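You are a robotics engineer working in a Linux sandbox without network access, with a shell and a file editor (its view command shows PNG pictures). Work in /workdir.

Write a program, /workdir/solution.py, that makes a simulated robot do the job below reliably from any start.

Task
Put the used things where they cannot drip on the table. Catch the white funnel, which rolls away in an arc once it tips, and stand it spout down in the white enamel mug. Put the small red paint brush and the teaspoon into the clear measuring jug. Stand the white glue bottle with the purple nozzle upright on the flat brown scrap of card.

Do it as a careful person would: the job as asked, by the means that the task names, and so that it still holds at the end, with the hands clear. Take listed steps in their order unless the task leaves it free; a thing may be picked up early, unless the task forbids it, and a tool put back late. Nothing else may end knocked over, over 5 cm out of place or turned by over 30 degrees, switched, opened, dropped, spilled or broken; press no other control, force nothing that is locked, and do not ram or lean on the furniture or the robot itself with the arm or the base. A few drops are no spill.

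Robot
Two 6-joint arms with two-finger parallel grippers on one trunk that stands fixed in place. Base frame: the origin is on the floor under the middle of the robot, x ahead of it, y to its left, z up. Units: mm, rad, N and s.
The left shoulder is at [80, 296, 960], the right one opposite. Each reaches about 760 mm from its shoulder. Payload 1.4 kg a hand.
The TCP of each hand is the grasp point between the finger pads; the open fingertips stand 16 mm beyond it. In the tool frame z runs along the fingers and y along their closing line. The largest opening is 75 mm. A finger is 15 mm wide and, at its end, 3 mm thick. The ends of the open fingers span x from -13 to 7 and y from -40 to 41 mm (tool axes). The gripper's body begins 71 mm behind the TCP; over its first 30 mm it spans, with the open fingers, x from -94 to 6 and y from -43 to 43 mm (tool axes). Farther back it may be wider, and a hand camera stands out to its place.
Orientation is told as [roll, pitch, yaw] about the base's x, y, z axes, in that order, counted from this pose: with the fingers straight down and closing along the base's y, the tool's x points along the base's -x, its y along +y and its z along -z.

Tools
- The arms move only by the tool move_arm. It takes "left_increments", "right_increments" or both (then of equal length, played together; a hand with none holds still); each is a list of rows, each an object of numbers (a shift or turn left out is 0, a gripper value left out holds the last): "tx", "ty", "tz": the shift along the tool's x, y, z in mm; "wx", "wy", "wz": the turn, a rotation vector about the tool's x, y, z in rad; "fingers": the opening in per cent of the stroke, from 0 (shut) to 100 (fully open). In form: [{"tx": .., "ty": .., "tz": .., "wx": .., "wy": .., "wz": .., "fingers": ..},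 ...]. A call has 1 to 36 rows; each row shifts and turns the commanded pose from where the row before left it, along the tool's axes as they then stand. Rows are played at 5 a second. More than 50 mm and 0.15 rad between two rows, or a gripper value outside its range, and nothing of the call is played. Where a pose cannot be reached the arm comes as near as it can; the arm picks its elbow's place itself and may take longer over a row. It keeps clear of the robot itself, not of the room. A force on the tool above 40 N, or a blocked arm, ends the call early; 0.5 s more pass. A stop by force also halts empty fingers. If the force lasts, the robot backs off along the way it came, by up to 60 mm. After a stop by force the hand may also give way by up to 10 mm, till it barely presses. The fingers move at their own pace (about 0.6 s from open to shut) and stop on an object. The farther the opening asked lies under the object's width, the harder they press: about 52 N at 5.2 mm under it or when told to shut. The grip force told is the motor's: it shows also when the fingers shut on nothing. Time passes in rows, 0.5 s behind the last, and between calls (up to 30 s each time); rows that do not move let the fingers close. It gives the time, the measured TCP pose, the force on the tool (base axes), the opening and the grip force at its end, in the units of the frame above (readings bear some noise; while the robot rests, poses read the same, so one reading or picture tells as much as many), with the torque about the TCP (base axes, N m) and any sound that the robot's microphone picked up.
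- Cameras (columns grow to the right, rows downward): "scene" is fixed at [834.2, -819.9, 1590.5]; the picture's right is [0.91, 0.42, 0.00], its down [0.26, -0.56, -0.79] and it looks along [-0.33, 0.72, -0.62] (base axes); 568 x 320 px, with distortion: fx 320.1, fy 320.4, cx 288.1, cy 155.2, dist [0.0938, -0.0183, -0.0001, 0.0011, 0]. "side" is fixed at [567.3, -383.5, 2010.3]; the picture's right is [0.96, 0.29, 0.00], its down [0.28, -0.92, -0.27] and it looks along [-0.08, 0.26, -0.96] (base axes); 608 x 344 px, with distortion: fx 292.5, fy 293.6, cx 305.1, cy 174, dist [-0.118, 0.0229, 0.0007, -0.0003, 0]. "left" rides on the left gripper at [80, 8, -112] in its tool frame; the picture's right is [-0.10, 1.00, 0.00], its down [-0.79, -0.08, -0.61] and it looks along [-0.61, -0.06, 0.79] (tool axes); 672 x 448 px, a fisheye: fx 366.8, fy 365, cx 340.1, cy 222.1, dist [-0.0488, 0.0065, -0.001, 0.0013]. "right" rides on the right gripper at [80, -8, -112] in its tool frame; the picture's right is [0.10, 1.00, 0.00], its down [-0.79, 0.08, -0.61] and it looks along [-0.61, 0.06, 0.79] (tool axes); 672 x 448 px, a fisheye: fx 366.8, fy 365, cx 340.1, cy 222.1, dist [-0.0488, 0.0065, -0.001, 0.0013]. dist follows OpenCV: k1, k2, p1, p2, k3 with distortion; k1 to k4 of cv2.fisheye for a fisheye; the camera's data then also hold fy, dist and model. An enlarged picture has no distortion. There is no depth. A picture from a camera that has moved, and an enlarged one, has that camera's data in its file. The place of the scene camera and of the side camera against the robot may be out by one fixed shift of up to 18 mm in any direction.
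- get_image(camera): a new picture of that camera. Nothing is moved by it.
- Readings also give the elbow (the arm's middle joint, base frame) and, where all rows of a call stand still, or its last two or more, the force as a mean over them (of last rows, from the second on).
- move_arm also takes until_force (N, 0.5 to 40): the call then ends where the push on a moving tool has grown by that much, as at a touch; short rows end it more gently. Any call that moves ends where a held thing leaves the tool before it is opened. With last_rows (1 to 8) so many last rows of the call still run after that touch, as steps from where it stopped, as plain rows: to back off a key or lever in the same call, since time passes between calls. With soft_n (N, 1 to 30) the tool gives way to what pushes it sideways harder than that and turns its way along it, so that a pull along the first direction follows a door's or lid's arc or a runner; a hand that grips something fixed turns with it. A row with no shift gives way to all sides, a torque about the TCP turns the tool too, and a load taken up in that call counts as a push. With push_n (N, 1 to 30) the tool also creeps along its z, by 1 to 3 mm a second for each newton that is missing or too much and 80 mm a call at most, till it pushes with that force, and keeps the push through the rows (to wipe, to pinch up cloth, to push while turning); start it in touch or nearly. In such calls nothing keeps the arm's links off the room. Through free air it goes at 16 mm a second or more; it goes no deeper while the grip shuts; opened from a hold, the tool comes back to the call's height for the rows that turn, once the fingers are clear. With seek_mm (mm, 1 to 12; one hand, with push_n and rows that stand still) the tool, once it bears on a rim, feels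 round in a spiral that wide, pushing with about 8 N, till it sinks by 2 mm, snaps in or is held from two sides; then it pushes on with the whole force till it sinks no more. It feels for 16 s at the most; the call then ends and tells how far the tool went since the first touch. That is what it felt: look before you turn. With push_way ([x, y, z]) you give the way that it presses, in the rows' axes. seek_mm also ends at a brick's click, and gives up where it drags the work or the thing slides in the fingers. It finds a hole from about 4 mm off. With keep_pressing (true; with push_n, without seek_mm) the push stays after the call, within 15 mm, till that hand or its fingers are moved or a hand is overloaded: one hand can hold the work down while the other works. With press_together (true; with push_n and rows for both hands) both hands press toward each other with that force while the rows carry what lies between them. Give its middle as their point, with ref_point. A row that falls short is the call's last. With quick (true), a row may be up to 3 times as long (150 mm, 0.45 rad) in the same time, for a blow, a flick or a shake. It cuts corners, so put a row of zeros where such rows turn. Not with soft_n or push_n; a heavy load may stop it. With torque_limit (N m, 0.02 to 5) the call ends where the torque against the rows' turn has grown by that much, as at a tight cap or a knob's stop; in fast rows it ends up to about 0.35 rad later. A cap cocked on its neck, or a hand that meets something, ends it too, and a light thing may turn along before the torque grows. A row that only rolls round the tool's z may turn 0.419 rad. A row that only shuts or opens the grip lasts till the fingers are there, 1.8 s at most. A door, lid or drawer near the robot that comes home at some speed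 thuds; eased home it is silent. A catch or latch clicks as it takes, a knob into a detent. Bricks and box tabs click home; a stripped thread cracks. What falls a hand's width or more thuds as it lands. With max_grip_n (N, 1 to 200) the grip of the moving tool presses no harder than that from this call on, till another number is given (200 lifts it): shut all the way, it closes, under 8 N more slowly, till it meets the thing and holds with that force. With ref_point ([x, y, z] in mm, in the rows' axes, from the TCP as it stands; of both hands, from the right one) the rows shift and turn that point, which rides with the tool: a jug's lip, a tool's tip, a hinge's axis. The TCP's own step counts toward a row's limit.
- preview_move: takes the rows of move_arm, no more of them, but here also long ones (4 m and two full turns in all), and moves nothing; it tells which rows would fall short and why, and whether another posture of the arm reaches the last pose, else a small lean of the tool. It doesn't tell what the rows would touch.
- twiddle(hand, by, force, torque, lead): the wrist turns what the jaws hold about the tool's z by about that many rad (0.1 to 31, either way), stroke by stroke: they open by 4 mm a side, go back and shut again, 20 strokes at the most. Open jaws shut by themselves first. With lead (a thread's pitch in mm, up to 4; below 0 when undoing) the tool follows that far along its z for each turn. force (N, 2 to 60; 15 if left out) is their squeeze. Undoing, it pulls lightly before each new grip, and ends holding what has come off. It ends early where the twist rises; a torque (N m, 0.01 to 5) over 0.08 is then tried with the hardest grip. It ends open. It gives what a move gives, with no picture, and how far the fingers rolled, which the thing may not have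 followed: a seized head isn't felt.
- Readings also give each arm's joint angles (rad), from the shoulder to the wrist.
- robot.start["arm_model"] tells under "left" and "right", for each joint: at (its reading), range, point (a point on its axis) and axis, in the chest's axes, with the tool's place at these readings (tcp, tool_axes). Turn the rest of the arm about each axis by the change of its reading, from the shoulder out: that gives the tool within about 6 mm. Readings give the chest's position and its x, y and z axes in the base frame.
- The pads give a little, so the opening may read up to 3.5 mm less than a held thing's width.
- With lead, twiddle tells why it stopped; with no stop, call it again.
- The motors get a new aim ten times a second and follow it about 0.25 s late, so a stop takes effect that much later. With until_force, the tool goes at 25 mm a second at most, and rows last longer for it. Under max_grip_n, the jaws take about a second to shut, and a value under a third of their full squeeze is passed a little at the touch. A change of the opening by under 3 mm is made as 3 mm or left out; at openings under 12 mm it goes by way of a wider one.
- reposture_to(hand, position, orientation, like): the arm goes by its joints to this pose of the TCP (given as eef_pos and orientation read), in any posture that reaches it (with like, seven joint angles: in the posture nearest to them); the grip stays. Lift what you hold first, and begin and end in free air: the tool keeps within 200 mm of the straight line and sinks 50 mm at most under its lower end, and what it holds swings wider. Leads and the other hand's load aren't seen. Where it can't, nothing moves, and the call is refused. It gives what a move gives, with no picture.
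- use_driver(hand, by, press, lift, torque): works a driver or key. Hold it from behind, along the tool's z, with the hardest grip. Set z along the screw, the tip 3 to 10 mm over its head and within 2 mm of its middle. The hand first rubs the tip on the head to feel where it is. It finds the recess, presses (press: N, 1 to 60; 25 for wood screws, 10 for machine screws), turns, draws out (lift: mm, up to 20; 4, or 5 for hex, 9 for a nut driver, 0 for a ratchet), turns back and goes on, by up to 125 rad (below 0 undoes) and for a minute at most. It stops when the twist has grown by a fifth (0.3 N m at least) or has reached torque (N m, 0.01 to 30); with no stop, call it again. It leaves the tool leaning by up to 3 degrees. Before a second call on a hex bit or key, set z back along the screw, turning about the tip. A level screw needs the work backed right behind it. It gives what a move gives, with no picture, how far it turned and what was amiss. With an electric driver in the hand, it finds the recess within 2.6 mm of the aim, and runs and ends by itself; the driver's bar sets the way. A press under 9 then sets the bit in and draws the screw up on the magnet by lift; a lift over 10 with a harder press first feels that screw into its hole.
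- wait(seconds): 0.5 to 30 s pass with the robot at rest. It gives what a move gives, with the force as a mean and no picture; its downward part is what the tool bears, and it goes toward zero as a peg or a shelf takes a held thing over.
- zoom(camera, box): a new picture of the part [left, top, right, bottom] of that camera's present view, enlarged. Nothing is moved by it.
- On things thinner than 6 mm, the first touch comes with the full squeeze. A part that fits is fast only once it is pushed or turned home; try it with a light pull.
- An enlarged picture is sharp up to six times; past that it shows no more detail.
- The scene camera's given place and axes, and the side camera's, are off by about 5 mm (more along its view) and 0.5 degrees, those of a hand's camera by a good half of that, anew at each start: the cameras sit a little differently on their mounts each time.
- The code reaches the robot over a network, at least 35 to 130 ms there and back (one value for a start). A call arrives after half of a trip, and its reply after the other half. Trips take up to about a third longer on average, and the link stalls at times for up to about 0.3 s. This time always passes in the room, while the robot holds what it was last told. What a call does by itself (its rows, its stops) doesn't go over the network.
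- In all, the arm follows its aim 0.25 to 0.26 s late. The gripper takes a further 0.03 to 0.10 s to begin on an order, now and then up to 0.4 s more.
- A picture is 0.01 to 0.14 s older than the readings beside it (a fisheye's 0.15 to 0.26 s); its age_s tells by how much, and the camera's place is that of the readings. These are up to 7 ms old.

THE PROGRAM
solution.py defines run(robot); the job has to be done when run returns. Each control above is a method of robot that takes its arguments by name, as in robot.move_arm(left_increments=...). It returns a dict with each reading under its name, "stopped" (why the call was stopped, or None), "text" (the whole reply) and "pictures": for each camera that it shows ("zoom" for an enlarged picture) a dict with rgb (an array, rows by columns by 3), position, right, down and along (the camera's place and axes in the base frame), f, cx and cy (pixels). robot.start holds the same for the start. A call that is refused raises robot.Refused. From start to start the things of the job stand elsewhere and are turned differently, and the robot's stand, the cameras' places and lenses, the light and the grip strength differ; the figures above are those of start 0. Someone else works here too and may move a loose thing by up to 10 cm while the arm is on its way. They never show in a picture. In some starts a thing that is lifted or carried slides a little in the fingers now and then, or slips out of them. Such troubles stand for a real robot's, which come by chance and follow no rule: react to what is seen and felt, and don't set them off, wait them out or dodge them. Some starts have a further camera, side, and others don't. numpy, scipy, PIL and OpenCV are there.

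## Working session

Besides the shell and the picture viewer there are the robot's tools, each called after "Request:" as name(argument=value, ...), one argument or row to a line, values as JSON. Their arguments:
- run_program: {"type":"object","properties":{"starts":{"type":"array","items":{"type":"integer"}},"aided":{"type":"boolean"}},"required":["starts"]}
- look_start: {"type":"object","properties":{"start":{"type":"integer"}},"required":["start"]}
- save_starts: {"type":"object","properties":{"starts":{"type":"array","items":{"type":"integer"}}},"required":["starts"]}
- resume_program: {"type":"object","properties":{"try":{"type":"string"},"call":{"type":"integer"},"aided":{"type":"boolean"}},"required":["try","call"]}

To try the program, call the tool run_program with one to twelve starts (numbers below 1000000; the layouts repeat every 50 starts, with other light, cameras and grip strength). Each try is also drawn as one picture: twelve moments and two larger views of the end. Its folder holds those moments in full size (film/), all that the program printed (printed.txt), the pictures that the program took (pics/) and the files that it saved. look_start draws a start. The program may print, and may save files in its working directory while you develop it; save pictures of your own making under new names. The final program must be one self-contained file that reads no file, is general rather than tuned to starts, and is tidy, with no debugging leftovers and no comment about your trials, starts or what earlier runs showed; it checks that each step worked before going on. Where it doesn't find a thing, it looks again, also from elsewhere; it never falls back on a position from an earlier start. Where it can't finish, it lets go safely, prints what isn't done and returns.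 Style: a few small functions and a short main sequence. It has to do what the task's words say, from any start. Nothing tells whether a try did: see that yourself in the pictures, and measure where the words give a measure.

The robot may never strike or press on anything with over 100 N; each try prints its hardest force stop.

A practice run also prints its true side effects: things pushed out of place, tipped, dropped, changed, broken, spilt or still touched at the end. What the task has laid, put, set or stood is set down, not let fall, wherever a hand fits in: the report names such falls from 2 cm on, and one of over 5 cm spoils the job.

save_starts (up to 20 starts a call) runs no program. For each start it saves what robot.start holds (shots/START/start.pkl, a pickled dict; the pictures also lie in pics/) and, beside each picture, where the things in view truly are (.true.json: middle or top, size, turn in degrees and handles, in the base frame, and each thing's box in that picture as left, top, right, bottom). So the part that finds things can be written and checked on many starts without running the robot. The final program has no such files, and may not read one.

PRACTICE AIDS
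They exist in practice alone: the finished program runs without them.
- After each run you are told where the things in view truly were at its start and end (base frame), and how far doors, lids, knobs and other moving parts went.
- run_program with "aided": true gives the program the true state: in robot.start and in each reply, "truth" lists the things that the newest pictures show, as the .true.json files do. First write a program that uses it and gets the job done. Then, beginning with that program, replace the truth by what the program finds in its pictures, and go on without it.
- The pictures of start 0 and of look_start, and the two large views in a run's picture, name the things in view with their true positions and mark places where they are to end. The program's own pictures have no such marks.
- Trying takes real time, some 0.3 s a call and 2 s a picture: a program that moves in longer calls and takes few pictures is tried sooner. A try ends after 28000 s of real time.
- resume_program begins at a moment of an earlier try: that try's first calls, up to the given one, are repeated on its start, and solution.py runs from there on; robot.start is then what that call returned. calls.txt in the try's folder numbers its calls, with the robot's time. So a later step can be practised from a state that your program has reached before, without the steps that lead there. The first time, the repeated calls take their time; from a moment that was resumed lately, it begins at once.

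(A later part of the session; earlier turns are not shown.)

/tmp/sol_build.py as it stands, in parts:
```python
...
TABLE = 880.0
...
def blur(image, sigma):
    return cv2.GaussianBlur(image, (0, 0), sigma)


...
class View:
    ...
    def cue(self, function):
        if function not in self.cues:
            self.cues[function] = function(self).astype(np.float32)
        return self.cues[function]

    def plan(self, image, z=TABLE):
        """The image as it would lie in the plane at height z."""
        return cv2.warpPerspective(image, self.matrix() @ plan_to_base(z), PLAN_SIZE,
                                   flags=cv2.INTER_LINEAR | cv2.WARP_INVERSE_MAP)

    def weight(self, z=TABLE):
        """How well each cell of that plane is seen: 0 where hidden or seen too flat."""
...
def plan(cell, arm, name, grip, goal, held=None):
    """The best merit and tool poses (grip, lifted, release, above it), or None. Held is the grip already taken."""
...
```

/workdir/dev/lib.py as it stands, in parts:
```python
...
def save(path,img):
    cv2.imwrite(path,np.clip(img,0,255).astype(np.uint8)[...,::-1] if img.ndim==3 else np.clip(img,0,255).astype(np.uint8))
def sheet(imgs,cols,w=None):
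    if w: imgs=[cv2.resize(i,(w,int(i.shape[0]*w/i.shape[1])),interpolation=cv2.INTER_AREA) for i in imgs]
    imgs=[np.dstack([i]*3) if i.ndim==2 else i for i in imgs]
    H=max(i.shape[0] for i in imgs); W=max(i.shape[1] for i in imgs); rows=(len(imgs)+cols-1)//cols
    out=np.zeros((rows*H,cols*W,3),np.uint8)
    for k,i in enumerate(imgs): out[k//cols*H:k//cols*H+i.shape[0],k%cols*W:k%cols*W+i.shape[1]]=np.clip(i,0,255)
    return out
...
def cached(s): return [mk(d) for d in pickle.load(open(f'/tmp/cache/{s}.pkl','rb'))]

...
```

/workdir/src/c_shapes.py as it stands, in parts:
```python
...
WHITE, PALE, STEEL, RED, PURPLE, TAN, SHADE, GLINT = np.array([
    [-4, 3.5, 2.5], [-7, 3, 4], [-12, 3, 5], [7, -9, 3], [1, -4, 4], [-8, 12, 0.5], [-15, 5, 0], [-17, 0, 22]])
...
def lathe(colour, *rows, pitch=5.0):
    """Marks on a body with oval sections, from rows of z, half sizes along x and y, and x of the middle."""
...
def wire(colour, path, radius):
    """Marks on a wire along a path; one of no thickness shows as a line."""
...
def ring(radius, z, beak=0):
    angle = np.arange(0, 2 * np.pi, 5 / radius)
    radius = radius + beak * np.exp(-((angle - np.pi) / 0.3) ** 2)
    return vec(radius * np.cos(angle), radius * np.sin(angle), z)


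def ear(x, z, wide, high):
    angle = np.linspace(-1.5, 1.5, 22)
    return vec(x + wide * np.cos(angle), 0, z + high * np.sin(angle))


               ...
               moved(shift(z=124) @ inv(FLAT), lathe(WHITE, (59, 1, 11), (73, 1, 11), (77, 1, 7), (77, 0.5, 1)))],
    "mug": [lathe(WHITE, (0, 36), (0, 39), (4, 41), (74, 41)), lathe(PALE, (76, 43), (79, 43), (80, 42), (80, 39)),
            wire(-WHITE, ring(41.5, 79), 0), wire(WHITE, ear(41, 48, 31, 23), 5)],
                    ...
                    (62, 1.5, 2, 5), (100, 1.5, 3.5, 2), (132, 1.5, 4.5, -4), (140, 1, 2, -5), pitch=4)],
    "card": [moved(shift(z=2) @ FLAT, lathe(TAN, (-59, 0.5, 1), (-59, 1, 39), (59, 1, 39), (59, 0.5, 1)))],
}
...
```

```bash
cd /workdir; cat src/g_plans.py dev/main_aided.py dev/lib.py
```

```text
# ---------------------------------------------------------------- grips, goals and plans

BACK = shift(z=-55)  # from a grip to where the approach begins and the retreat ends
FINGER_BALLS = 24


class Family:
    """Poses with their costs, made from parameters that lie between limits."""

    def __init__(self, make, *limits, **facts):
        self.make, (self.low, self.high) = make, np.reshape(limits, (-1, 2)).T
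        self.__dict__.update(facts)

    def __call__(self, shares):
        return self.make(*(self.low + np.clip(shares, 0, 1) * (self.high - self.low)).T)


def across(height, azimuth, lean, flip):
    """A pinch across the thing's axis; at lean 0 the fingers point down that axis."""
    return shift(z=height) @ turn("z", azimuth) @ turn("y", lean) @ DOWN @ turn("z", np.pi * (flip > 0))


def by_handle(heights, opening, width, cost=0):
    return Family(lambda height, side, lean, flip: (across(height, side, lean, flip), 30 * abs(side) + 3 * abs(lean - 1.4) + cost),
                  heights, (-0.45, 0.45), (1.0, 2.2), (-1, 1), opening=opening, width=width)


def by_rim(azimuth, swing, flip):
    wall = turn("z", azimuth) @ shift(52.5, 0, 113) @ turn("y", 0.45) @ turn("x", swing)
    return wall @ DOWN @ turn("z", np.pi / 2 * np.sign(flip)), 8 * abs(swing)


ANY = (-np.pi, np.pi)
SPOUT = Family(lambda height, azimuth, lean, flip: (across(height, azimuth, lean, flip), 3 * abs(lean - 2.1)),
               (24, 30), ANY, (1.6, 2.7), (-1, 1), opening=60, width=(7, 19))
RIM = Family(by_rim, (0.7, 5.6), (-0.6, 0.6), (-1, 1), opening=42, width=(0, 14))
GRIPS = {
    "funnel": [SPOUT],
    "brush": [by_handle((146, 152), 55, (14, 27))],
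    "spoon": [by_handle((112, 122), 32, (2, 11))],
    "bottle": [Family(lambda height, lean, flip: (across(height, 0, lean, flip), 0.1 * height - 8),
                      (75, 94), (-1.6, 1.6), (-1, 1), opening=75, width=(36, 46)),
               Family(lambda azimuth, lean, flip: (across(141, azimuth, lean, flip), 6),
                      ANY, (0.5, 1.6), (-1, 1), opening=70, width=(24, 33))],
}


def stood(x, y, z, azimuth, lean, spin):
    return shift(x, y, z) @ turn("z", azimuth) @ turn("y", lean) @ turn("z", spin)


def in_mug(cell):
    def make(*turns):
        return cell.things["mug"] @ stood(0, 0, 7, *turns), 0
    return Family(make, ANY, (0, 0.06), ANY, rise=92, sway=0.7)


def in_jug(cell):
    def make(x, y, z, *turns):
        return cell.things["jug"] @ stood(x, y, z, *turns), 0.5 * (z - 8)
    return Family(make, (-36, 36), (-36, 36), (8, 30), ANY, (0, 0.6), ANY, rise=155, sway=0.5)


def on_card(cell):
    def make(x, y, spin):
        return cell.things["card"] @ stood(x, y, 3, 0, 0, spin), 0.15 * abs(x) + 0.6 * abs(y)
    return Family(make, (-24, 24), (-14, 14), ANY, rise=70, sway=0.1)


def offered(taker):
    """The funnel in the air between the arms, its mouth toward the taker."""
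    def make(x, y, z, azimuth, lean, spin):
        return stood(x, SIDE[taker.hand] * y, z, SIDE[taker.hand] * azimuth, lean, spin), 8 * abs(azimuth - 2.3) + 8 * abs(lean - 1.4)
    return Family(make, (440, 520), (-70, 10), (1080, 1180), (1.9, 2.6), (1.0, 1.8), ANY, rise=0, sway=0)


def handy(cell, name):
    """Flat on the table, crosswise before the right arm."""
    def make(x, y, yaw):
        bearing, far = np.arctan2(y + 300, x - 60), np.hypot(y + 300, x - 60)
        return on_table(x, y, yaw) @ shift(z=1) @ RESTS[name][0], 30 * abs(np.cos(yaw - bearing)) + 0.15 * abs(far - 420)
    return Family(make, (420, 520), (-450, 0), ANY, rise=50, sway=0)


def above_table(tool):
    """Draw tool poses back till the fingertips are no lower than the table."""
    tips = apply(tool, vec([7, 7, -8, -8], [6, -6, 6, -6], 16))[..., 2].min(-1)
    return tool @ shift(z=-np.maximum(TABLE - tips, 0) / np.maximum(-tool[..., 2, 2], 0.3))


def raised(arm, thing, rise, sway):
    """A thing's poses lifted, and leant about its origin toward the arm."""
    x, y, z = thing[:, :3, 3].T
    pivot = shift(x, y, z) @ turn("z", np.arctan2(y - 300 * SIDE[arm.hand], x - 60))
    return shift(z=rise) @ pivot @ turn("y", -sway) @ inv(pivot) @ thing


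def safety(space, tool, hover, load=None):
    """How much room, in mm, the arm has at these tool poses, behind them and on the way up to hover."""
    way = between(tool, hover, np.linspace(0, 1, 4))
    q = inverse(space.arm.hand, np.concatenate([way, [tool @ BACK]]))
    room = np.minimum(100 * joint_room(q).min(0), 16)
    good = room > 2
    room[good] = np.minimum(room[good], space.hand_room(q[:, good], FINGER_BALLS, 14).min(0) + 2)
    if load is not None:
        good = room > 2
        room[good] = np.minimum(room[good], 1.5 * space.gaps(apply(way[:, good], load[good]), 1, 11).min((0, 2)))
    return room - 30 * (~good)


def plan(cell, arm, name, grip, goal, held=None):
    """The best merit and tool poses (grip, lifted, release, above it), or None. Held is the grip already taken."""
    pose, count, points = cell.things[name], len(grip.low), thinned(SHAPES[name], 11)
    here = Space(arm, cell.cloud(arm), grip.opening)
    there = Space(arm, cell.cloud(arm, without=[name]), grip.opening)

    def weigh(x):
        (grasp, cost), (target, extra) = grip(x[:, :count]), goal(x[:, count:-1])
        first = above_table(pose @ grasp) if held is None else np.array([pose @ held] * len(x))
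        hold, sway = inv(pose) @ first, np.clip(x[:, -1], 0, 1) * goal.sway
        tools = np.array([first, shift(-12, 0, 50) @ first, target @ hold, raised(arm, target, goal.rise, sway) @ hold])
        room = np.full((2, len(x)), 16.0)
        if held is None:
            room[0], extra = safety(here, *tools[:2]), extra + cost
        good = room[0] > 2
        room[1] = -200
        room[1, good] = safety(there, *tools[2:, good], apply(inv(hold[good]), points))
        return (room + 5 * np.minimum(room - 5, 0)).sum(0) - extra - 5 * sway, room, tools

    x = evolve(lambda x: weigh(x)[0], RNG.uniform(size=(2000, count + len(goal.low) + 1)), 0.16, 10, 200)[0]
    merit, room, tools = weigh(x[None])
    plan.last = x, room
    return (merit[0], *tools[:, 0]) if room.min() > 3 else None

import pickle
LOGF=open('log.txt','w')
def LOG(*a): print(*[np.round(x,1) if isinstance(x,np.ndarray) else x for x in a],file=LOGF,flush=True)
NAMES={'funnel':'funnel','mug':'enamel mug','jug':'measuring jug','bottle':'glue bottle','brush':'paint brush','spoon':'teaspoon','card':'scrap card'}
OFF={'funnel':10,'mug':16,'jug':14.5}
SHOTS=[]
def truth(cell):
    out={}
    for cam in cell.fixed:
        t=cell.robot.get_image(camera=cam)['truth']; t=t['things'] if isinstance(t,dict) else t
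        out.update({x['name']:x for x in t})
    return {n:out[k] for n,k in NAMES.items() if k in out}
def look(cell,names,tag,arms=()):
    T=truth(cell)
    for n in names:
        if n in T:
            t=T[n]; y=np.radians(t['yaw']); o=OFF.get(n,0)
            new=on_table(t['centre'][0]-o*np.cos(y),t['centre'][1]-o*np.sin(y),y)@RESTS[n][0]
            if n in cell.things and norm(new[:3,3]-cell.things[n][:3,3])>4: LOG('MOVED',n,new[:3,3]-cell.things[n][:3,3],tag)
            cell.things[n]=new
    vs=[cell.hand_view(a) for a in arms]
    for v in vs:
        if cell.chart is not None:
            p=v.pose.copy(); ok=v.ok=register(v,cell.chart,(5,0.015),600); v.bias=cell.arms[v.camera].aimed_joints()-cell.arms[v.camera].joints(); d=to_six(inv(p@inv(cell.arms[v.camera].mount))@v.pose@inv(cell.arms[v.camera].mount)); LOG(' reg',tag,v.camera,ok,d[:3],np.degrees(d[3:]))
    for v in vs: v.cues={}
    SHOTS.append(dict(tag=tag,views=[v.__dict__ for v in vs],truth=T,things=dict(cell.things),tools={h:a.pose() for h,a in cell.arms.items()}))
    return T
def show(cell,name,tag):
    t=truth(cell).get(name)
    LOG(tag,name,t and (t['centre'],t['yaw'],t['tilt'],t['foot_top_z']),'t=%.0f'%cell.arms['right'].reply['t'])
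def best_plan(cell,name,options):
    plans=[(p,o) for o in options for p in [plan(cell,o[0],name,o[1],o[2](cell))] if p]
    return max(plans,key=lambda x:x[0][0]) if plans else (None,None)
def still(cell,name): return [n for n in NAMES if n!=name and n not in cell.done]
def pick(cell,arm,name,grip,goal,p,free=True):
    for k in range(3):
        merit,first,lifted,last,hover=p
        LOG('pick',name,arm.hand,round(merit,1),'tool z',first[:3,2].round(2).tolist(),'q',inverse(arm.hand,first))
        arm.grip(grip.opening)
        cell.travel(arm,inverse(arm.hand,first@BACK))
        old=cell.things[name]
        look(cell,still(cell,name)+[name]*free,'pre_'+name,[arm])
        if norm(old[:3,3]-cell.things[name][:3,3])<5: break
        p=plan(cell,arm,name,grip,goal(cell))
    arm.reach(first@shift(z=-20),60,1); arm.reach(first,30); show(cell,name,'at grip')
    look(cell,[],'at_'+name,[arm])
    w=arm.grip(0); LOG('width',w,arm.reply[arm.hand+'_grasp_force'],arm.reply[arm.hand+'_force']); show(cell,name,'gripped')
    arm.held=inv(cell.things[name])@arm.pose()
    arm.load=apply(inv(arm.held),thinned(SHAPES[name],11))
    return lifted
def lift(cell,arm,name,lifted):
    LOG('lift',arm.reach(lifted,60,1),arm.width()); show(cell,name,'lifted')
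    cell.things[name]=arm.pose()@inv(arm.held)
    look(cell,[],'held_'+name,[arm])
def carry(cell,arm,name,grip,goal):
    for k in range(3):
        p=plan(cell,arm,name,grip,goal(cell),arm.held)
        merit,_,_,last,hover=p
        LOG('carry',name,round(merit,1),'tool z',last[:3,2].round(2).tolist(),'thing z',(last@inv(arm.held))[:3,2].round(2).tolist(),(last@inv(arm.held))[:3,3])
        cell.travel(arm,inverse(arm.hand,hover),[name]); arm.reach(hover,60,1); show(cell,name,'hover'); LOG('  expected',(arm.pose()@inv(arm.held)@shift(z=87.5))[:3,3])
        cell.things[name]=arm.pose()@inv(arm.held)
        old=dict(cell.things)
        look(cell,still(cell,name),'hover_'+name,[arm])
        if all(norm(old[n][:3,3]-cell.things[n][:3,3])<5 for n in old): break
    arm.reach(last); cell.things[name]=arm.pose()@inv(arm.held); show(cell,name,'down'); LOG(' width',arm.width())
    look(cell,[],'down_'+name,[arm])
def release(cell,arm,name,grip):
    arm.grip(grip.opening); arm.load=np.zeros((0,3)); show(cell,name,'released')
    LOG(arm.slide(forward(arm.hand,arm.aimed_joints())@BACK)); show(cell,name,'retreated')
    look(cell,[],'after_'+name,[arm])
def move(cell,name,options):
    p,o=best_plan(cell,name,options)
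    if not p or p[0]<0: return False
    arm,grip,goal=o
    lift(cell,arm,name,pick(cell,arm,name,grip,goal,p)); carry(cell,arm,name,grip,goal); release(cell,arm,name,grip)
    return arm
def run(robot):
    cell=Cell(robot); cell.raise_arms(); SV=cell.survey(); cell.fixtures=np.zeros((0,3)); cell.done=[]
    m=next(iter(cell.fixed)); L,R=cell.arms['left'],cell.arms['right']
    for v in SV:
        v.cues={}
        if v.camera in SIDE:
            v.ok=register(v,cell.chart,(3,0.008),0); v.cues={}
    SHOTS.append(dict(tag='survey',views=[v.__dict__ for v in SV],arms={h:(a.offset,a.mount,a.given_mount) for h,a in cell.arms.items()}))
    try:
        look(cell,NAMES,'first')
        goal=lambda c:offered(L)
        lift(cell,R,'funnel',pick(cell,R,'funnel',SPOUT,goal,plan(cell,R,'funnel',SPOUT,goal(cell)))); carry(cell,R,'funnel',SPOUT,goal)
        lifted=pick(cell,L,'funnel',RIM,in_mug,plan(cell,L,'funnel',RIM,in_mug(cell)),False)
        release(cell,R,'funnel',SPOUT); cell.park(R)
        look(cell,[],'held2_funnel',[L])
        carry(cell,L,'funnel',RIM,in_mug); release(cell,L,'funnel',RIM); cell.park(L); cell.done.append('funnel')
        for n in ('brush','spoon'):
            look(cell,still(cell,''),'before_'+n)
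            for k in range(3):
                if move(cell,n,[(R,GRIPS[n][0],in_jug)]): break
                a=move(cell,n,[(a,GRIPS[n][0],lambda c:handy(c,n)) for a in (L,R)])
                if a is L: cell.park(L)
                look(cell,still(cell,''),'again_'+n)
            cell.done.append(n)
        cell.park(R)
        look(cell,still(cell,''),'before_bottle')
        a=move(cell,'bottle',[(L,g,on_card) for g in GRIPS['bottle']]); cell.park(L)
    except Trouble as e:
        print('TROUBLE',e); LOG('TROUBLE',e)
    finally:
        pickle.dump(SHOTS,open('shots.pkl','wb'))
import pickle, json, glob, time, sys, types, os
def build(extra=()):
    src=''.join(open(f).read() for f in sorted(glob.glob('/workdir/src/*.py')))
    m=types.ModuleType('sol'); m.__file__='/tmp/sol_build.py'; open('/tmp/sol_build.py','w').write(src)
    exec(compile(src,'/tmp/sol_build.py','exec'),m.__dict__); sys.modules['sol']=m
    return m
S=build()
globals().update({k:v for k,v in S.__dict__.items() if not k.startswith('__')})
STARTS=[0,2,4,9,11,12,24,25,30,33,38,44]
def mk(d):
    v=object.__new__(S.View); v.__dict__.update(d); v.cues={}
    if 'open' in d: v.clear=v.__dict__.pop('open')*np.float32(3000)
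    return v
def load(s,drop_side=False,run=None):
    p=sorted(glob.glob(f'/workdir/runs/{run or "*"}_start{s}/log.pkl'))[-1]
    L=pickle.load(open(p,'rb'))
    r=types.SimpleNamespace(start=L['start'])
    if drop_side: r.start['pictures'].pop('side',None)
    cell=S.Cell(r)
    f=[mk(d) for d in L['fixed'] if d['camera'] in cell.fixed]; v=[mk(d) for d in L['views']]
    return cell,f,v
def truth(s):
    out={}
    for p in glob.glob(f'/workdir/shots/{s%50}/pics/*.true.json'):
        for t in json.load(open(p))['things']: out[t['name']]=t
    return out
OFF={'funnel':10,'enamel mug':16,'measuring jug':14.5}
NAMES={'funnel':'funnel','mug':'enamel mug','jug':'measuring jug','bottle':'glue bottle','brush':'paint brush','spoon':'teaspoon','card':'scrap card'}
def true_pose(s,name):
    t=truth(s)[NAMES[name]]; y=np.radians(t['yaw']); o=OFF.get(t['name'],0)
    return S.on_table(t['centre'][0]-o*np.cos(y),t['centre'][1]-o*np.sin(y),y)
def save(path,img):
    cv2.imwrite(path,np.clip(img,0,255).astype(np.uint8)[...,::-1] if img.ndim==3 else np.clip(img,0,255).astype(np.uint8))
def sheet(imgs,cols,w=None):
    if w: imgs=[cv2.resize(i,(w,int(i.shape[0]*w/i.shape[1])),interpolation=cv2.INTER_AREA) for i in imgs]
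    imgs=[np.dstack([i]*3) if i.ndim==2 else i for i in imgs]
    H=max(i.shape[0] for i in imgs); W=max(i.shape[1] for i in imgs); rows=(len(imgs)+cols-1)//cols
    out=np.zeros((rows*H,cols*W,3),np.uint8)
    for k,i in enumerate(imgs): out[k//cols*H:k//cols*H+i.shape[0],k%cols*W:k%cols*W+i.shape[1]]=np.clip(i,0,255)
    return out
np.set_printoptions(precision=2,suppress=True,linewidth=200)
def cached(s): return [mk(d) for d in pickle.load(open(f'/tmp/cache/{s}.pkl','rb'))]

def draw(view,name,pose,col=(0,255,0),scale=1,crop=None):
    """crop round the thing with the outline marks"""
    p,d=view.project(apply(pose,SHAPES[name])); lo,hi=p.min(0),p.max(0); c=(lo+hi)/2; r=max((hi-lo).max()*0.62,20)
    k=(crop or 300)/(2*r); M=np.array([[k,0,-k*(c[0]-r)],[0,k,-k*(c[1]-r)]])
    im=cv2.warpAffine((view.rgb*(0.6+0.4*(view.clear>2900)[...,None])).astype(np.uint8),M,(crop or 300,)*2,flags=cv2.INTER_CUBIC)
    own=outline(name,pose,view,MARKS[name])
    for q in view.project(own[:,:3])[0]: cv2.circle(im,tuple(map(int,np.round(M@[*q,1]))),1,col,-1)
    return im,len(own)
```

View /workdir/start0/pics/000_scene.png

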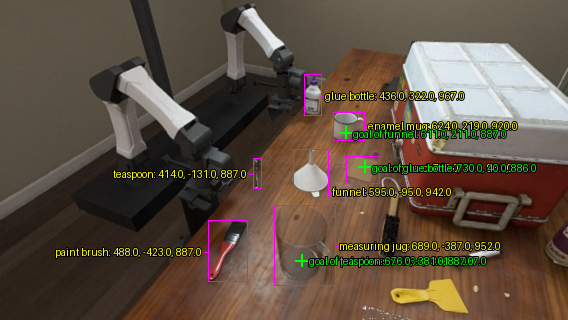

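```bash
cd /workdir; cat dev/t_fit.py dev/t_over.py dev/mkcache.py dev/t_hull.py dev/t_plan.py dev/t_shots.py; ls /tmp/cache runs; cat shots/0/pics/000_scene.true.json | head -c 3000
```

```text
from lib import *
allq=[];R={}
for s in STARTS:
    V=cached(s); t=time.time(); P=[];Q=[];o=[]; R[s]={}
    for name in NAMES:
        T=true_pose(s,name)@RESTS[name][0]
        p,m,w=fit_resting(name,T,V,9); p,m,w=fit_resting(name,p,V,4); R[s][name]=p
        P.append(middle(name,T)[:2]@[1,1j]); Q.append(middle(name,p)[:2]@[1,1j]); o.append('%s %.2f'%(name,m))
    P,Q=np.array(P),np.array(Q); A=np.c_[Q-Q.mean(),np.ones(7)]; c=np.linalg.lstsq(A,P,rcond=None)[0]
    print(s,*o,'| shift %5.1f %5.1f'%((Q.mean()-c[1]).real,(Q.mean()-c[1]).imag),'scale %.3f rot %.2f'%(abs(c[0]),np.degrees(np.angle(c[0]))),'res',abs(A@c-P).round(1),'%.0fs'%(time.time()-t))
    cell,_,_=load(s); H=[v for v in V if v.camera in SIDE]
    for v in H:
        z=(v.pose[0,3]+1j*v.pose[1,3]-Q.mean())*c[0]+c[1]
        v.pose=shift(z.real,z.imag,TABLE+(v.pose[2,3]-TABLE)*abs(c[0]))@turn('z',np.angle(c[0]))@shift(*-v.pose[:3,3])@v.pose
    calibrate(cell.arms,H,next(iter(cell.fixed.values())),(1e-3,1e-6))
    allq+=[np.r_[np.degrees(a.offset),to_six(inv(a.given_mount)@a.mount)*[1,1,1,57,57,57]] for a in cell.arms.values()]
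allq=np.array(allq); print(allq.mean(0)); print(allq.std(0)); print(allq[:,:9].round(1))
pickle.dump(R,open('/tmp/cache/fits.pkl','wb'))
from lib import *
R=pickle.load(open('/tmp/cache/fits.pkl','rb'))
out=[]
for name in sys.argv[1].split(','):
    c=[]
    for s in STARTS:
        V=cached(s); T=fit_resting(name,R[s][name],V,3)[0]
        for v in V:
            p,d=v.project(apply(T,SHAPES[name]))
            if d.min()>30 and (sample(v.clear,*p.T[:,None])[0]>2900).mean()>0.93:
                k=v.lens[0,0]/d.mean()*(v.camera not in SIDE and 1.6 or 1); 
                if len(c)<6 or k>c[5][0]: c.append((k,draw(v,name,T,crop=330)[0])); c.sort(key=lambda x:-x[0])
    out+=[x[1] for x in c[:6]]
save('/tmp/a.png',sheet(out,6))
from lib import *
os.makedirs('/tmp/cache',exist_ok=True)
for s in STARTS[int(sys.argv[1])::2]:
    cell,f,v=load(s)
    for a in cell.arms.values():
        x=View(cell.robot.start['pictures'][a.hand],a.hand,a.pose()@a.mount); x.joints=a.read_joints(); v.append(cell.masked(x))
    cell.settle(f,v)
    m=next(iter(cell.fixed))
    res=[]
    for x in v:
        p=x.pose; res.append(norm(to_six(inv(p)@x.pose)[:3]) if register([x],cell.chart,(2,0.005),0) else -1)
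    o=[x for x in f if x.camera!=m]; ok=register(o,cell.chart,(8,0.01),600)
    print(s,ok,round(float(o[0].likeness),2),np.array(res).round(1),[round(float(getattr(x,'likeness',0)),2) for x in v[-2:]])
    for x in f+v: x.cues={}
    pickle.dump([x.__dict__ for x in f+v],open(f'/tmp/cache/{s}.pkl','wb'))
from lib import *
out=[]
for name,L,W in (('spoon',80,22),('brush',98,28)):
    xs=np.arange(-L,L,0.5); ys=np.arange(-W,W,0.5); zs=np.arange(-4,24,0.5)
    P=vec(*np.meshgrid(xs,ys,zs,indexing='ij')).reshape(len(xs),-1,3)
    acc=0;n=0;col=0
    for s in STARTS:
        for x in cached(s):
            if x.camera not in SIDE: continue
            T=true_pose(s,name); d=norm(x.pose[:3,3]-T[:3,3])
            if d>380: continue
            uv,dep=x.project(apply(T,P))
            ok=sample(x.open,uv[...,0],uv[...,1])*(dep>20)
            if ok.mean()<0.6: continue
            nw=1-wood(x).astype(np.float32)
            acc=acc+sample(nw,uv[...,0],uv[...,1])*ok; n=n+ok
            col=col+sample(x.rgb,uv[...,0],uv[...,1])*ok[...,None]
    H=(acc/np.maximum(n,1)).reshape(len(xs),len(ys),len(zs)); C=(col/np.maximum(n,1)[...,None]).reshape(len(xs),len(ys),len(zs),3)
    print(name,n.max())
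    side=H[:,len(ys)//2-3:len(ys)//2+4].mean(1).T[::-1]; top=H.max(2).T
    k=H[:,len(ys)//2-3:len(ys)//2+4].mean(1).argmax(1)
    print([(int(xs[i]),float(zs[k[i]]),float((H[i].max(1)>0.55*H[i].max()).sum()/2)) for i in range(0,len(xs),10)])
    out+= [cv2.resize(np.dstack([a*255]*3) if a.ndim==2 else a,None,fx=3,fy=3) for a in (side,top,C[:,:,20].transpose(1,0,2))]
W=max(o.shape[1] for o in out)
save('/tmp/a.png',np.vstack([np.pad(o,((0,4),(0,W-o.shape[1]),(0,0))) for o in out]))
from lib import *
def fake(s):
    r=types.SimpleNamespace(start=pickle.load(open(f'/workdir/shots/{s}/start.pkl','rb')))
    cell=Cell(r); cell.fixtures=np.zeros((0,3))
    for n in NAMES: cell.things[n]=true_pose(s,n)@RESTS[n][0]
    for a in cell.arms.values(): put(a,mirrored(a.hand,PARKED))
    return cell
def put(a,q):
    T=forward(a.hand,q); a.command=T; a.reply=dict(a.reply); a.reply[a.hand+'_eef_pos']=T[:3,3]; a.reply[a.hand+'_orientation']=Rotation.from_matrix((T@DOWN)[:3,:3]).as_euler('xyz')
if __name__=='__main__':
  for s in range(int(sys.argv[1]),int(sys.argv[2])):
    cell=fake(s); L,R=cell.arms['left'],cell.arms['right']; t=time.time(); o=[]
    def f(p): return '%5.1f'%p[0] if p else '  -  '+str(plan.last[1][:,0].round())
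    p=plan(cell,R,'funnel',SPOUT,offered(L)); o.append('fun '+f(p))
    if p:
        cell.things['funnel']=p[3]@inv(p[1])@cell.things['funnel']; put(R,inverse('right',p[3]))
        o.append(f(plan(cell,L,'funnel',RIM,in_mug(cell)))); put(R,mirrored('right',PARKED))
    else: o.append('     ')
    cell.things['funnel']=cell.things['mug']@shift(z=5)
    for n in ('brush','spoon'): o.append(n+' '+f(plan(cell,R,n,GRIPS[n][0],in_jug(cell))))
    o.append('bottle '+f(plan(cell,L,'bottle',GRIPS['bottle'][0],on_card(cell))))
    print(s,*o,'%.1fs'%(time.time()-t),flush=True)
from lib import *
S_=pickle.load(open(sys.argv[1]+'/shots.pkl','rb')); pat=sys.argv[2].split(',') if len(sys.argv)>2 else ['']
out=[]
for sh in S_:
    if not any(p in sh['tag'] for p in pat): continue
    for d in sh['views']:
        im=np.ascontiguousarray(d['rgb'][30:520,130:850]); cv2.putText(im,sh['tag']+' '+d['camera'],(5,25),0,0.9,(0,255,0),2); out.append(im)
save('/tmp/a.png',sheet(out,int(sys.argv[3]) if len(sys.argv)>3 else 4,int(sys.argv[4]) if len(sys.argv)>4 else 480))
/tmp/cache:
0.pkl
11.pkl
12.pkl
2.pkl
24.pkl
25.pkl
30.pkl
33.pkl
38.pkl
4.pkl
44.pkl
9.pkl
fits.pkl

runs:
002_start1
005_start0
007_start0
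008_start0
008_start10
008_start14
009_start14
010_start12
010_start30
011_start0
011_start11
011_start12
011_start2
011_start24
011_start25
011_start30
011_start33
011_start38
011_start4
011_start44
011_start9
012_start0
013_start0
013_start10
013_start23
013_start5
{"time_s": 0.0, "things": [{"name": "funnel", "centre": [595.0, -95.0, 942.0], "size": [135.0, 115.0, 125.0], "yaw": -54.0, "tilt": 0, "foot_top_z": [880.0, 1005.0], "box": [293, 149, 328, 197]}, {"name": "enamel mug", "centre": [624.0, 219.0, 920.0], "size": [118.0, 86.0, 80.0], "yaw": 32.0, "tilt": 0, "foot_top_z": [880.0, 960.0], "handles": [[672.0, 249.0, 931.0]], "box": [333, 112, 364, 140]}, {"name": "paint brush", "centre": [488.0, -423.0, 887.0], "size": [176.0, 41.0, 13.0], "yaw": 99.0, "tilt": 0, "foot_top_z": [880.0, 893.0], "handles": [[496.0, -474.0, 886.0]], "box": [208, 220, 247, 281]}, {"name": "measuring jug", "centre": [689.0, -387.0, 952.0], "size": [173.0, 120.0, 145.0], "yaw": -26.0, "tilt": 0, "foot_top_z": [880.0, 1025.0], "handles": [[761.0, -423.0, 960.0]], "box": [274, 205, 335, 285]}, {"name": "teaspoon", "centre": [414.0, -131.0, 887.0], "size": [140.0, 29.0, 14.0], "yaw": 118.0, "tilt": 0, "foot_top_z": [880.0, 894.0], "handles": [[423.0, -148.0, 887.0]], "box": [253, 158, 261, 188]}, {"name": "glue bottle", "centre": [436.0, 322.0, 967.0], "size": [66.0, 42.0, 175.0], "yaw": -177.0, "tilt": 0, "foot_top_z": [880.0, 1055.0], "box": [304, 74, 321, 115]}, {"name": "scrap card", "centre": [729.0, 40.0, 881.0], "size": [120.0, 80.0, 3.0], "yaw": -90.0, "tilt": 0, "foot_top_z": [880.0, 883.0], "box": [346, 156, 379, 183]}, {"name": "sanding block", "centre": [480.0, -700.0, 895.0], "size": [110.0, 62.0, 30.0], "yaw": -90.0, "tilt": 0, "foot_top_z": [880.0, 910.0]}]}
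```

```bash
cd /workdir; python - <<'E'
import re
p='src/c_shapes.py'; s=open(p).read()
a=s.index('    "mug": [lathe'); b=s.index('    "card": [')
new='''    "mug": [lathe(WHITE, (0, 36), (0, 39), (4, 41), (74, 42)), lathe(PALE, (76, 44), (79, 44), (80, 43), (80, 40)),
            wire(WHITE, ear(41, 48, 29, 23), 6)],
    "jug": [lathe(SHADE, (5, 50), (140, 59.5)), wire(GLINT, ring(47, 3), 0), wire(GLINT, ring(58, 144, 13), 0),
            lathe(SHADE, (30, 6, 12, 94), (95, 6, 12, 95), (118, 7, 12, 88), (128, 13, 12, 72))],
    "bottle": [lathe(PURPLE, (132, 14.5), (149, 14.5), (151, 7.5), (175, 3.5), (175, 1)),
               lathe(PALE, (0, 28, 16), (0, 31, 19), (4, 34, 22), (100, 34, 22), (128, 15, 14), (131, 13))],
    "brush": [lathe(STEEL, (1, 1, 2), (1, 5, 20), (40, 7, 21), (73, 7, 21)),
              lathe(RED, (80, 6.5, 20), (106, 5.5, 9), (122, 5.5, 9), (152, 5.5, 12.5), (168, 4.5, 11.5), (178, 1, 2))],
    "spoon": [lathe(STEEL, (0, 1, 2, 2), (8, 4, 10.5), (24, 6.5, 15, -1), (38, 5, 10.5), (46, 2, 3.5, 3),
                    (62, 1.7, 2.3, 4.5), (100, 1.7, 3.8, -1), (132, 1.7, 4.8, -5), (140, 1, 2, -5.5), pitch=4)],
'''
s=s[:a]+new+s[b:]
open(p,'w').write(s)
E
cd dev; python t_fit.py 2>&1 | head -12
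cat > t_fused.py <<'E'
from lib import *
def fused(views,z,colour):
    tot=0;W=0
    for v in views:
        w=v.weight(z); 
        t=v.plan(v.cue(logs)@np.float32(colour),z)
        m=blur(t*w,30)/(blur(w,30)+1e-4)
        tot=tot+np.clip(t-m,-4,4)*w; W=W+w
    return tot/(W+0.3)
out=[]
for s in map(int,sys.argv[1].split(',')):
    V=cached(s); t=time.time()
    for z,c in ((8,WHITE),(79,PALE),(144,GLINT),(3,SHADE),(140,PURPLE),(7,RED),(6,STEEL),(2,TAN)):
        out.append(128+50*fused(V,TABLE+z,c))
    print(time.time()-t)
save('/tmp/a.png',sheet(out,2))
E
python t_fused.py 0
```

```text
0 funnel 0.65 mug 0.62 jug 0.60 bottle 0.55 brush 0.64 spoon 0.53 card 0.63 | shift  -1.0  -0.2 scale 1.001 rot 0.42 res [0.9 1.2 1.  0.3 1.  3.8 1.6] 2s
2 funnel 0.67 mug 0.56 jug 0.59 bottle 0.56 brush 0.66 spoon 0.67 card 0.60 | shift   0.5  -0.4 scale 0.993 rot -0.05 res [0.6 0.6 0.6 0.3 0.4 0.3 0.5] 2s
4 funnel 0.68 mug 0.65 jug 0.53 bottle 0.60 brush 0.63 spoon 0.52 card 0.67 | shift   4.2   3.7 scale 1.003 rot -0.06 res [0.6 0.5 0.4 0.8 1.9 1.1 0.5] 2s
9 funnel 0.68 mug 0.64 jug 0.58 bottle 0.56 brush 0.65 spoon 0.68 card 0.69 | shift  -0.2   6.3 scale 0.996 rot -0.52 res [0.4 0.6 0.7 0.8 1.2 0.4 0.4] 2s
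11 funnel 0.66 mug 0.61 jug 0.58 bottle 0.57 brush 0.69 spoon 0.65 card 0.68 | shift  -6.4  -4.3 scale 0.997 rot 0.12 res [0.5 0.1 0.4 0.1 0.3 1.4 0.9] 2s
12 funnel 0.68 mug 0.55 jug 0.56 bottle 0.46 brush 0.71 spoon 0.59 card 0.68 | shift  -2.5  -7.5 scale 0.999 rot 0.14 res [0.4 1.5 0.4 1.1 1.2 0.3 0.3] 2s
24 funnel 0.64 mug 0.62 jug 0.60 bottle 0.50 brush 0.65 spoon 0.59 card 0.67 | shift  -9.5  -6.6 scale 0.996 rot 0.51 res [0.3 1.1 0.6 0.8 0.8 0.4 0.8] 2s
25 funnel 0.67 mug 0.60 jug 0.57 bottle 0.59 brush 0.66 spoon 0.58 card 0.56 | shift   8.5  -7.9 scale 1.003 rot 0.73 res [0.4 0.5 0.5 0.2 1.1 1.1 0.1] 2s
30 funnel 0.65 mug 0.63 jug 0.56 bottle 0.48 brush 0.64 spoon 0.56 card 0.69 | shift  -4.2  -7.1 scale 1.003 rot 0.55 res [0.7 0.6 1.2 0.7 0.8 1.8 0.5] 2s
33 funnel 0.69 mug 0.64 jug 0.58 bottle 0.57 brush 0.68 spoon 0.62 card 0.69 | shift   9.4   7.7 scale 0.997 rot -0.62 res [0.1 0.2 1.  1.3 1.3 0.4 1.5] 2s
38 funnel 0.67 mug 0.61 jug 0.57 bottle 0.58 brush 0.61 spoon 0.58 card 0.67 | shift  -1.0  -8.4 scale 0.997 rot 0.64 res [0.5 0.6 1.3 0.4 1.1 0.2 0.4] 1s
44 funnel 0.67 mug 0.62 jug 0.56 bottle 0.56 brush 0.60 spoon 0.56 card 0.69 | shift   0.1   3.5 scale 1.001 rot -0.01 res [0.1 0.1 1.  0.7 1.9 0.9 0.8] 2s
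8.337916612625122
```

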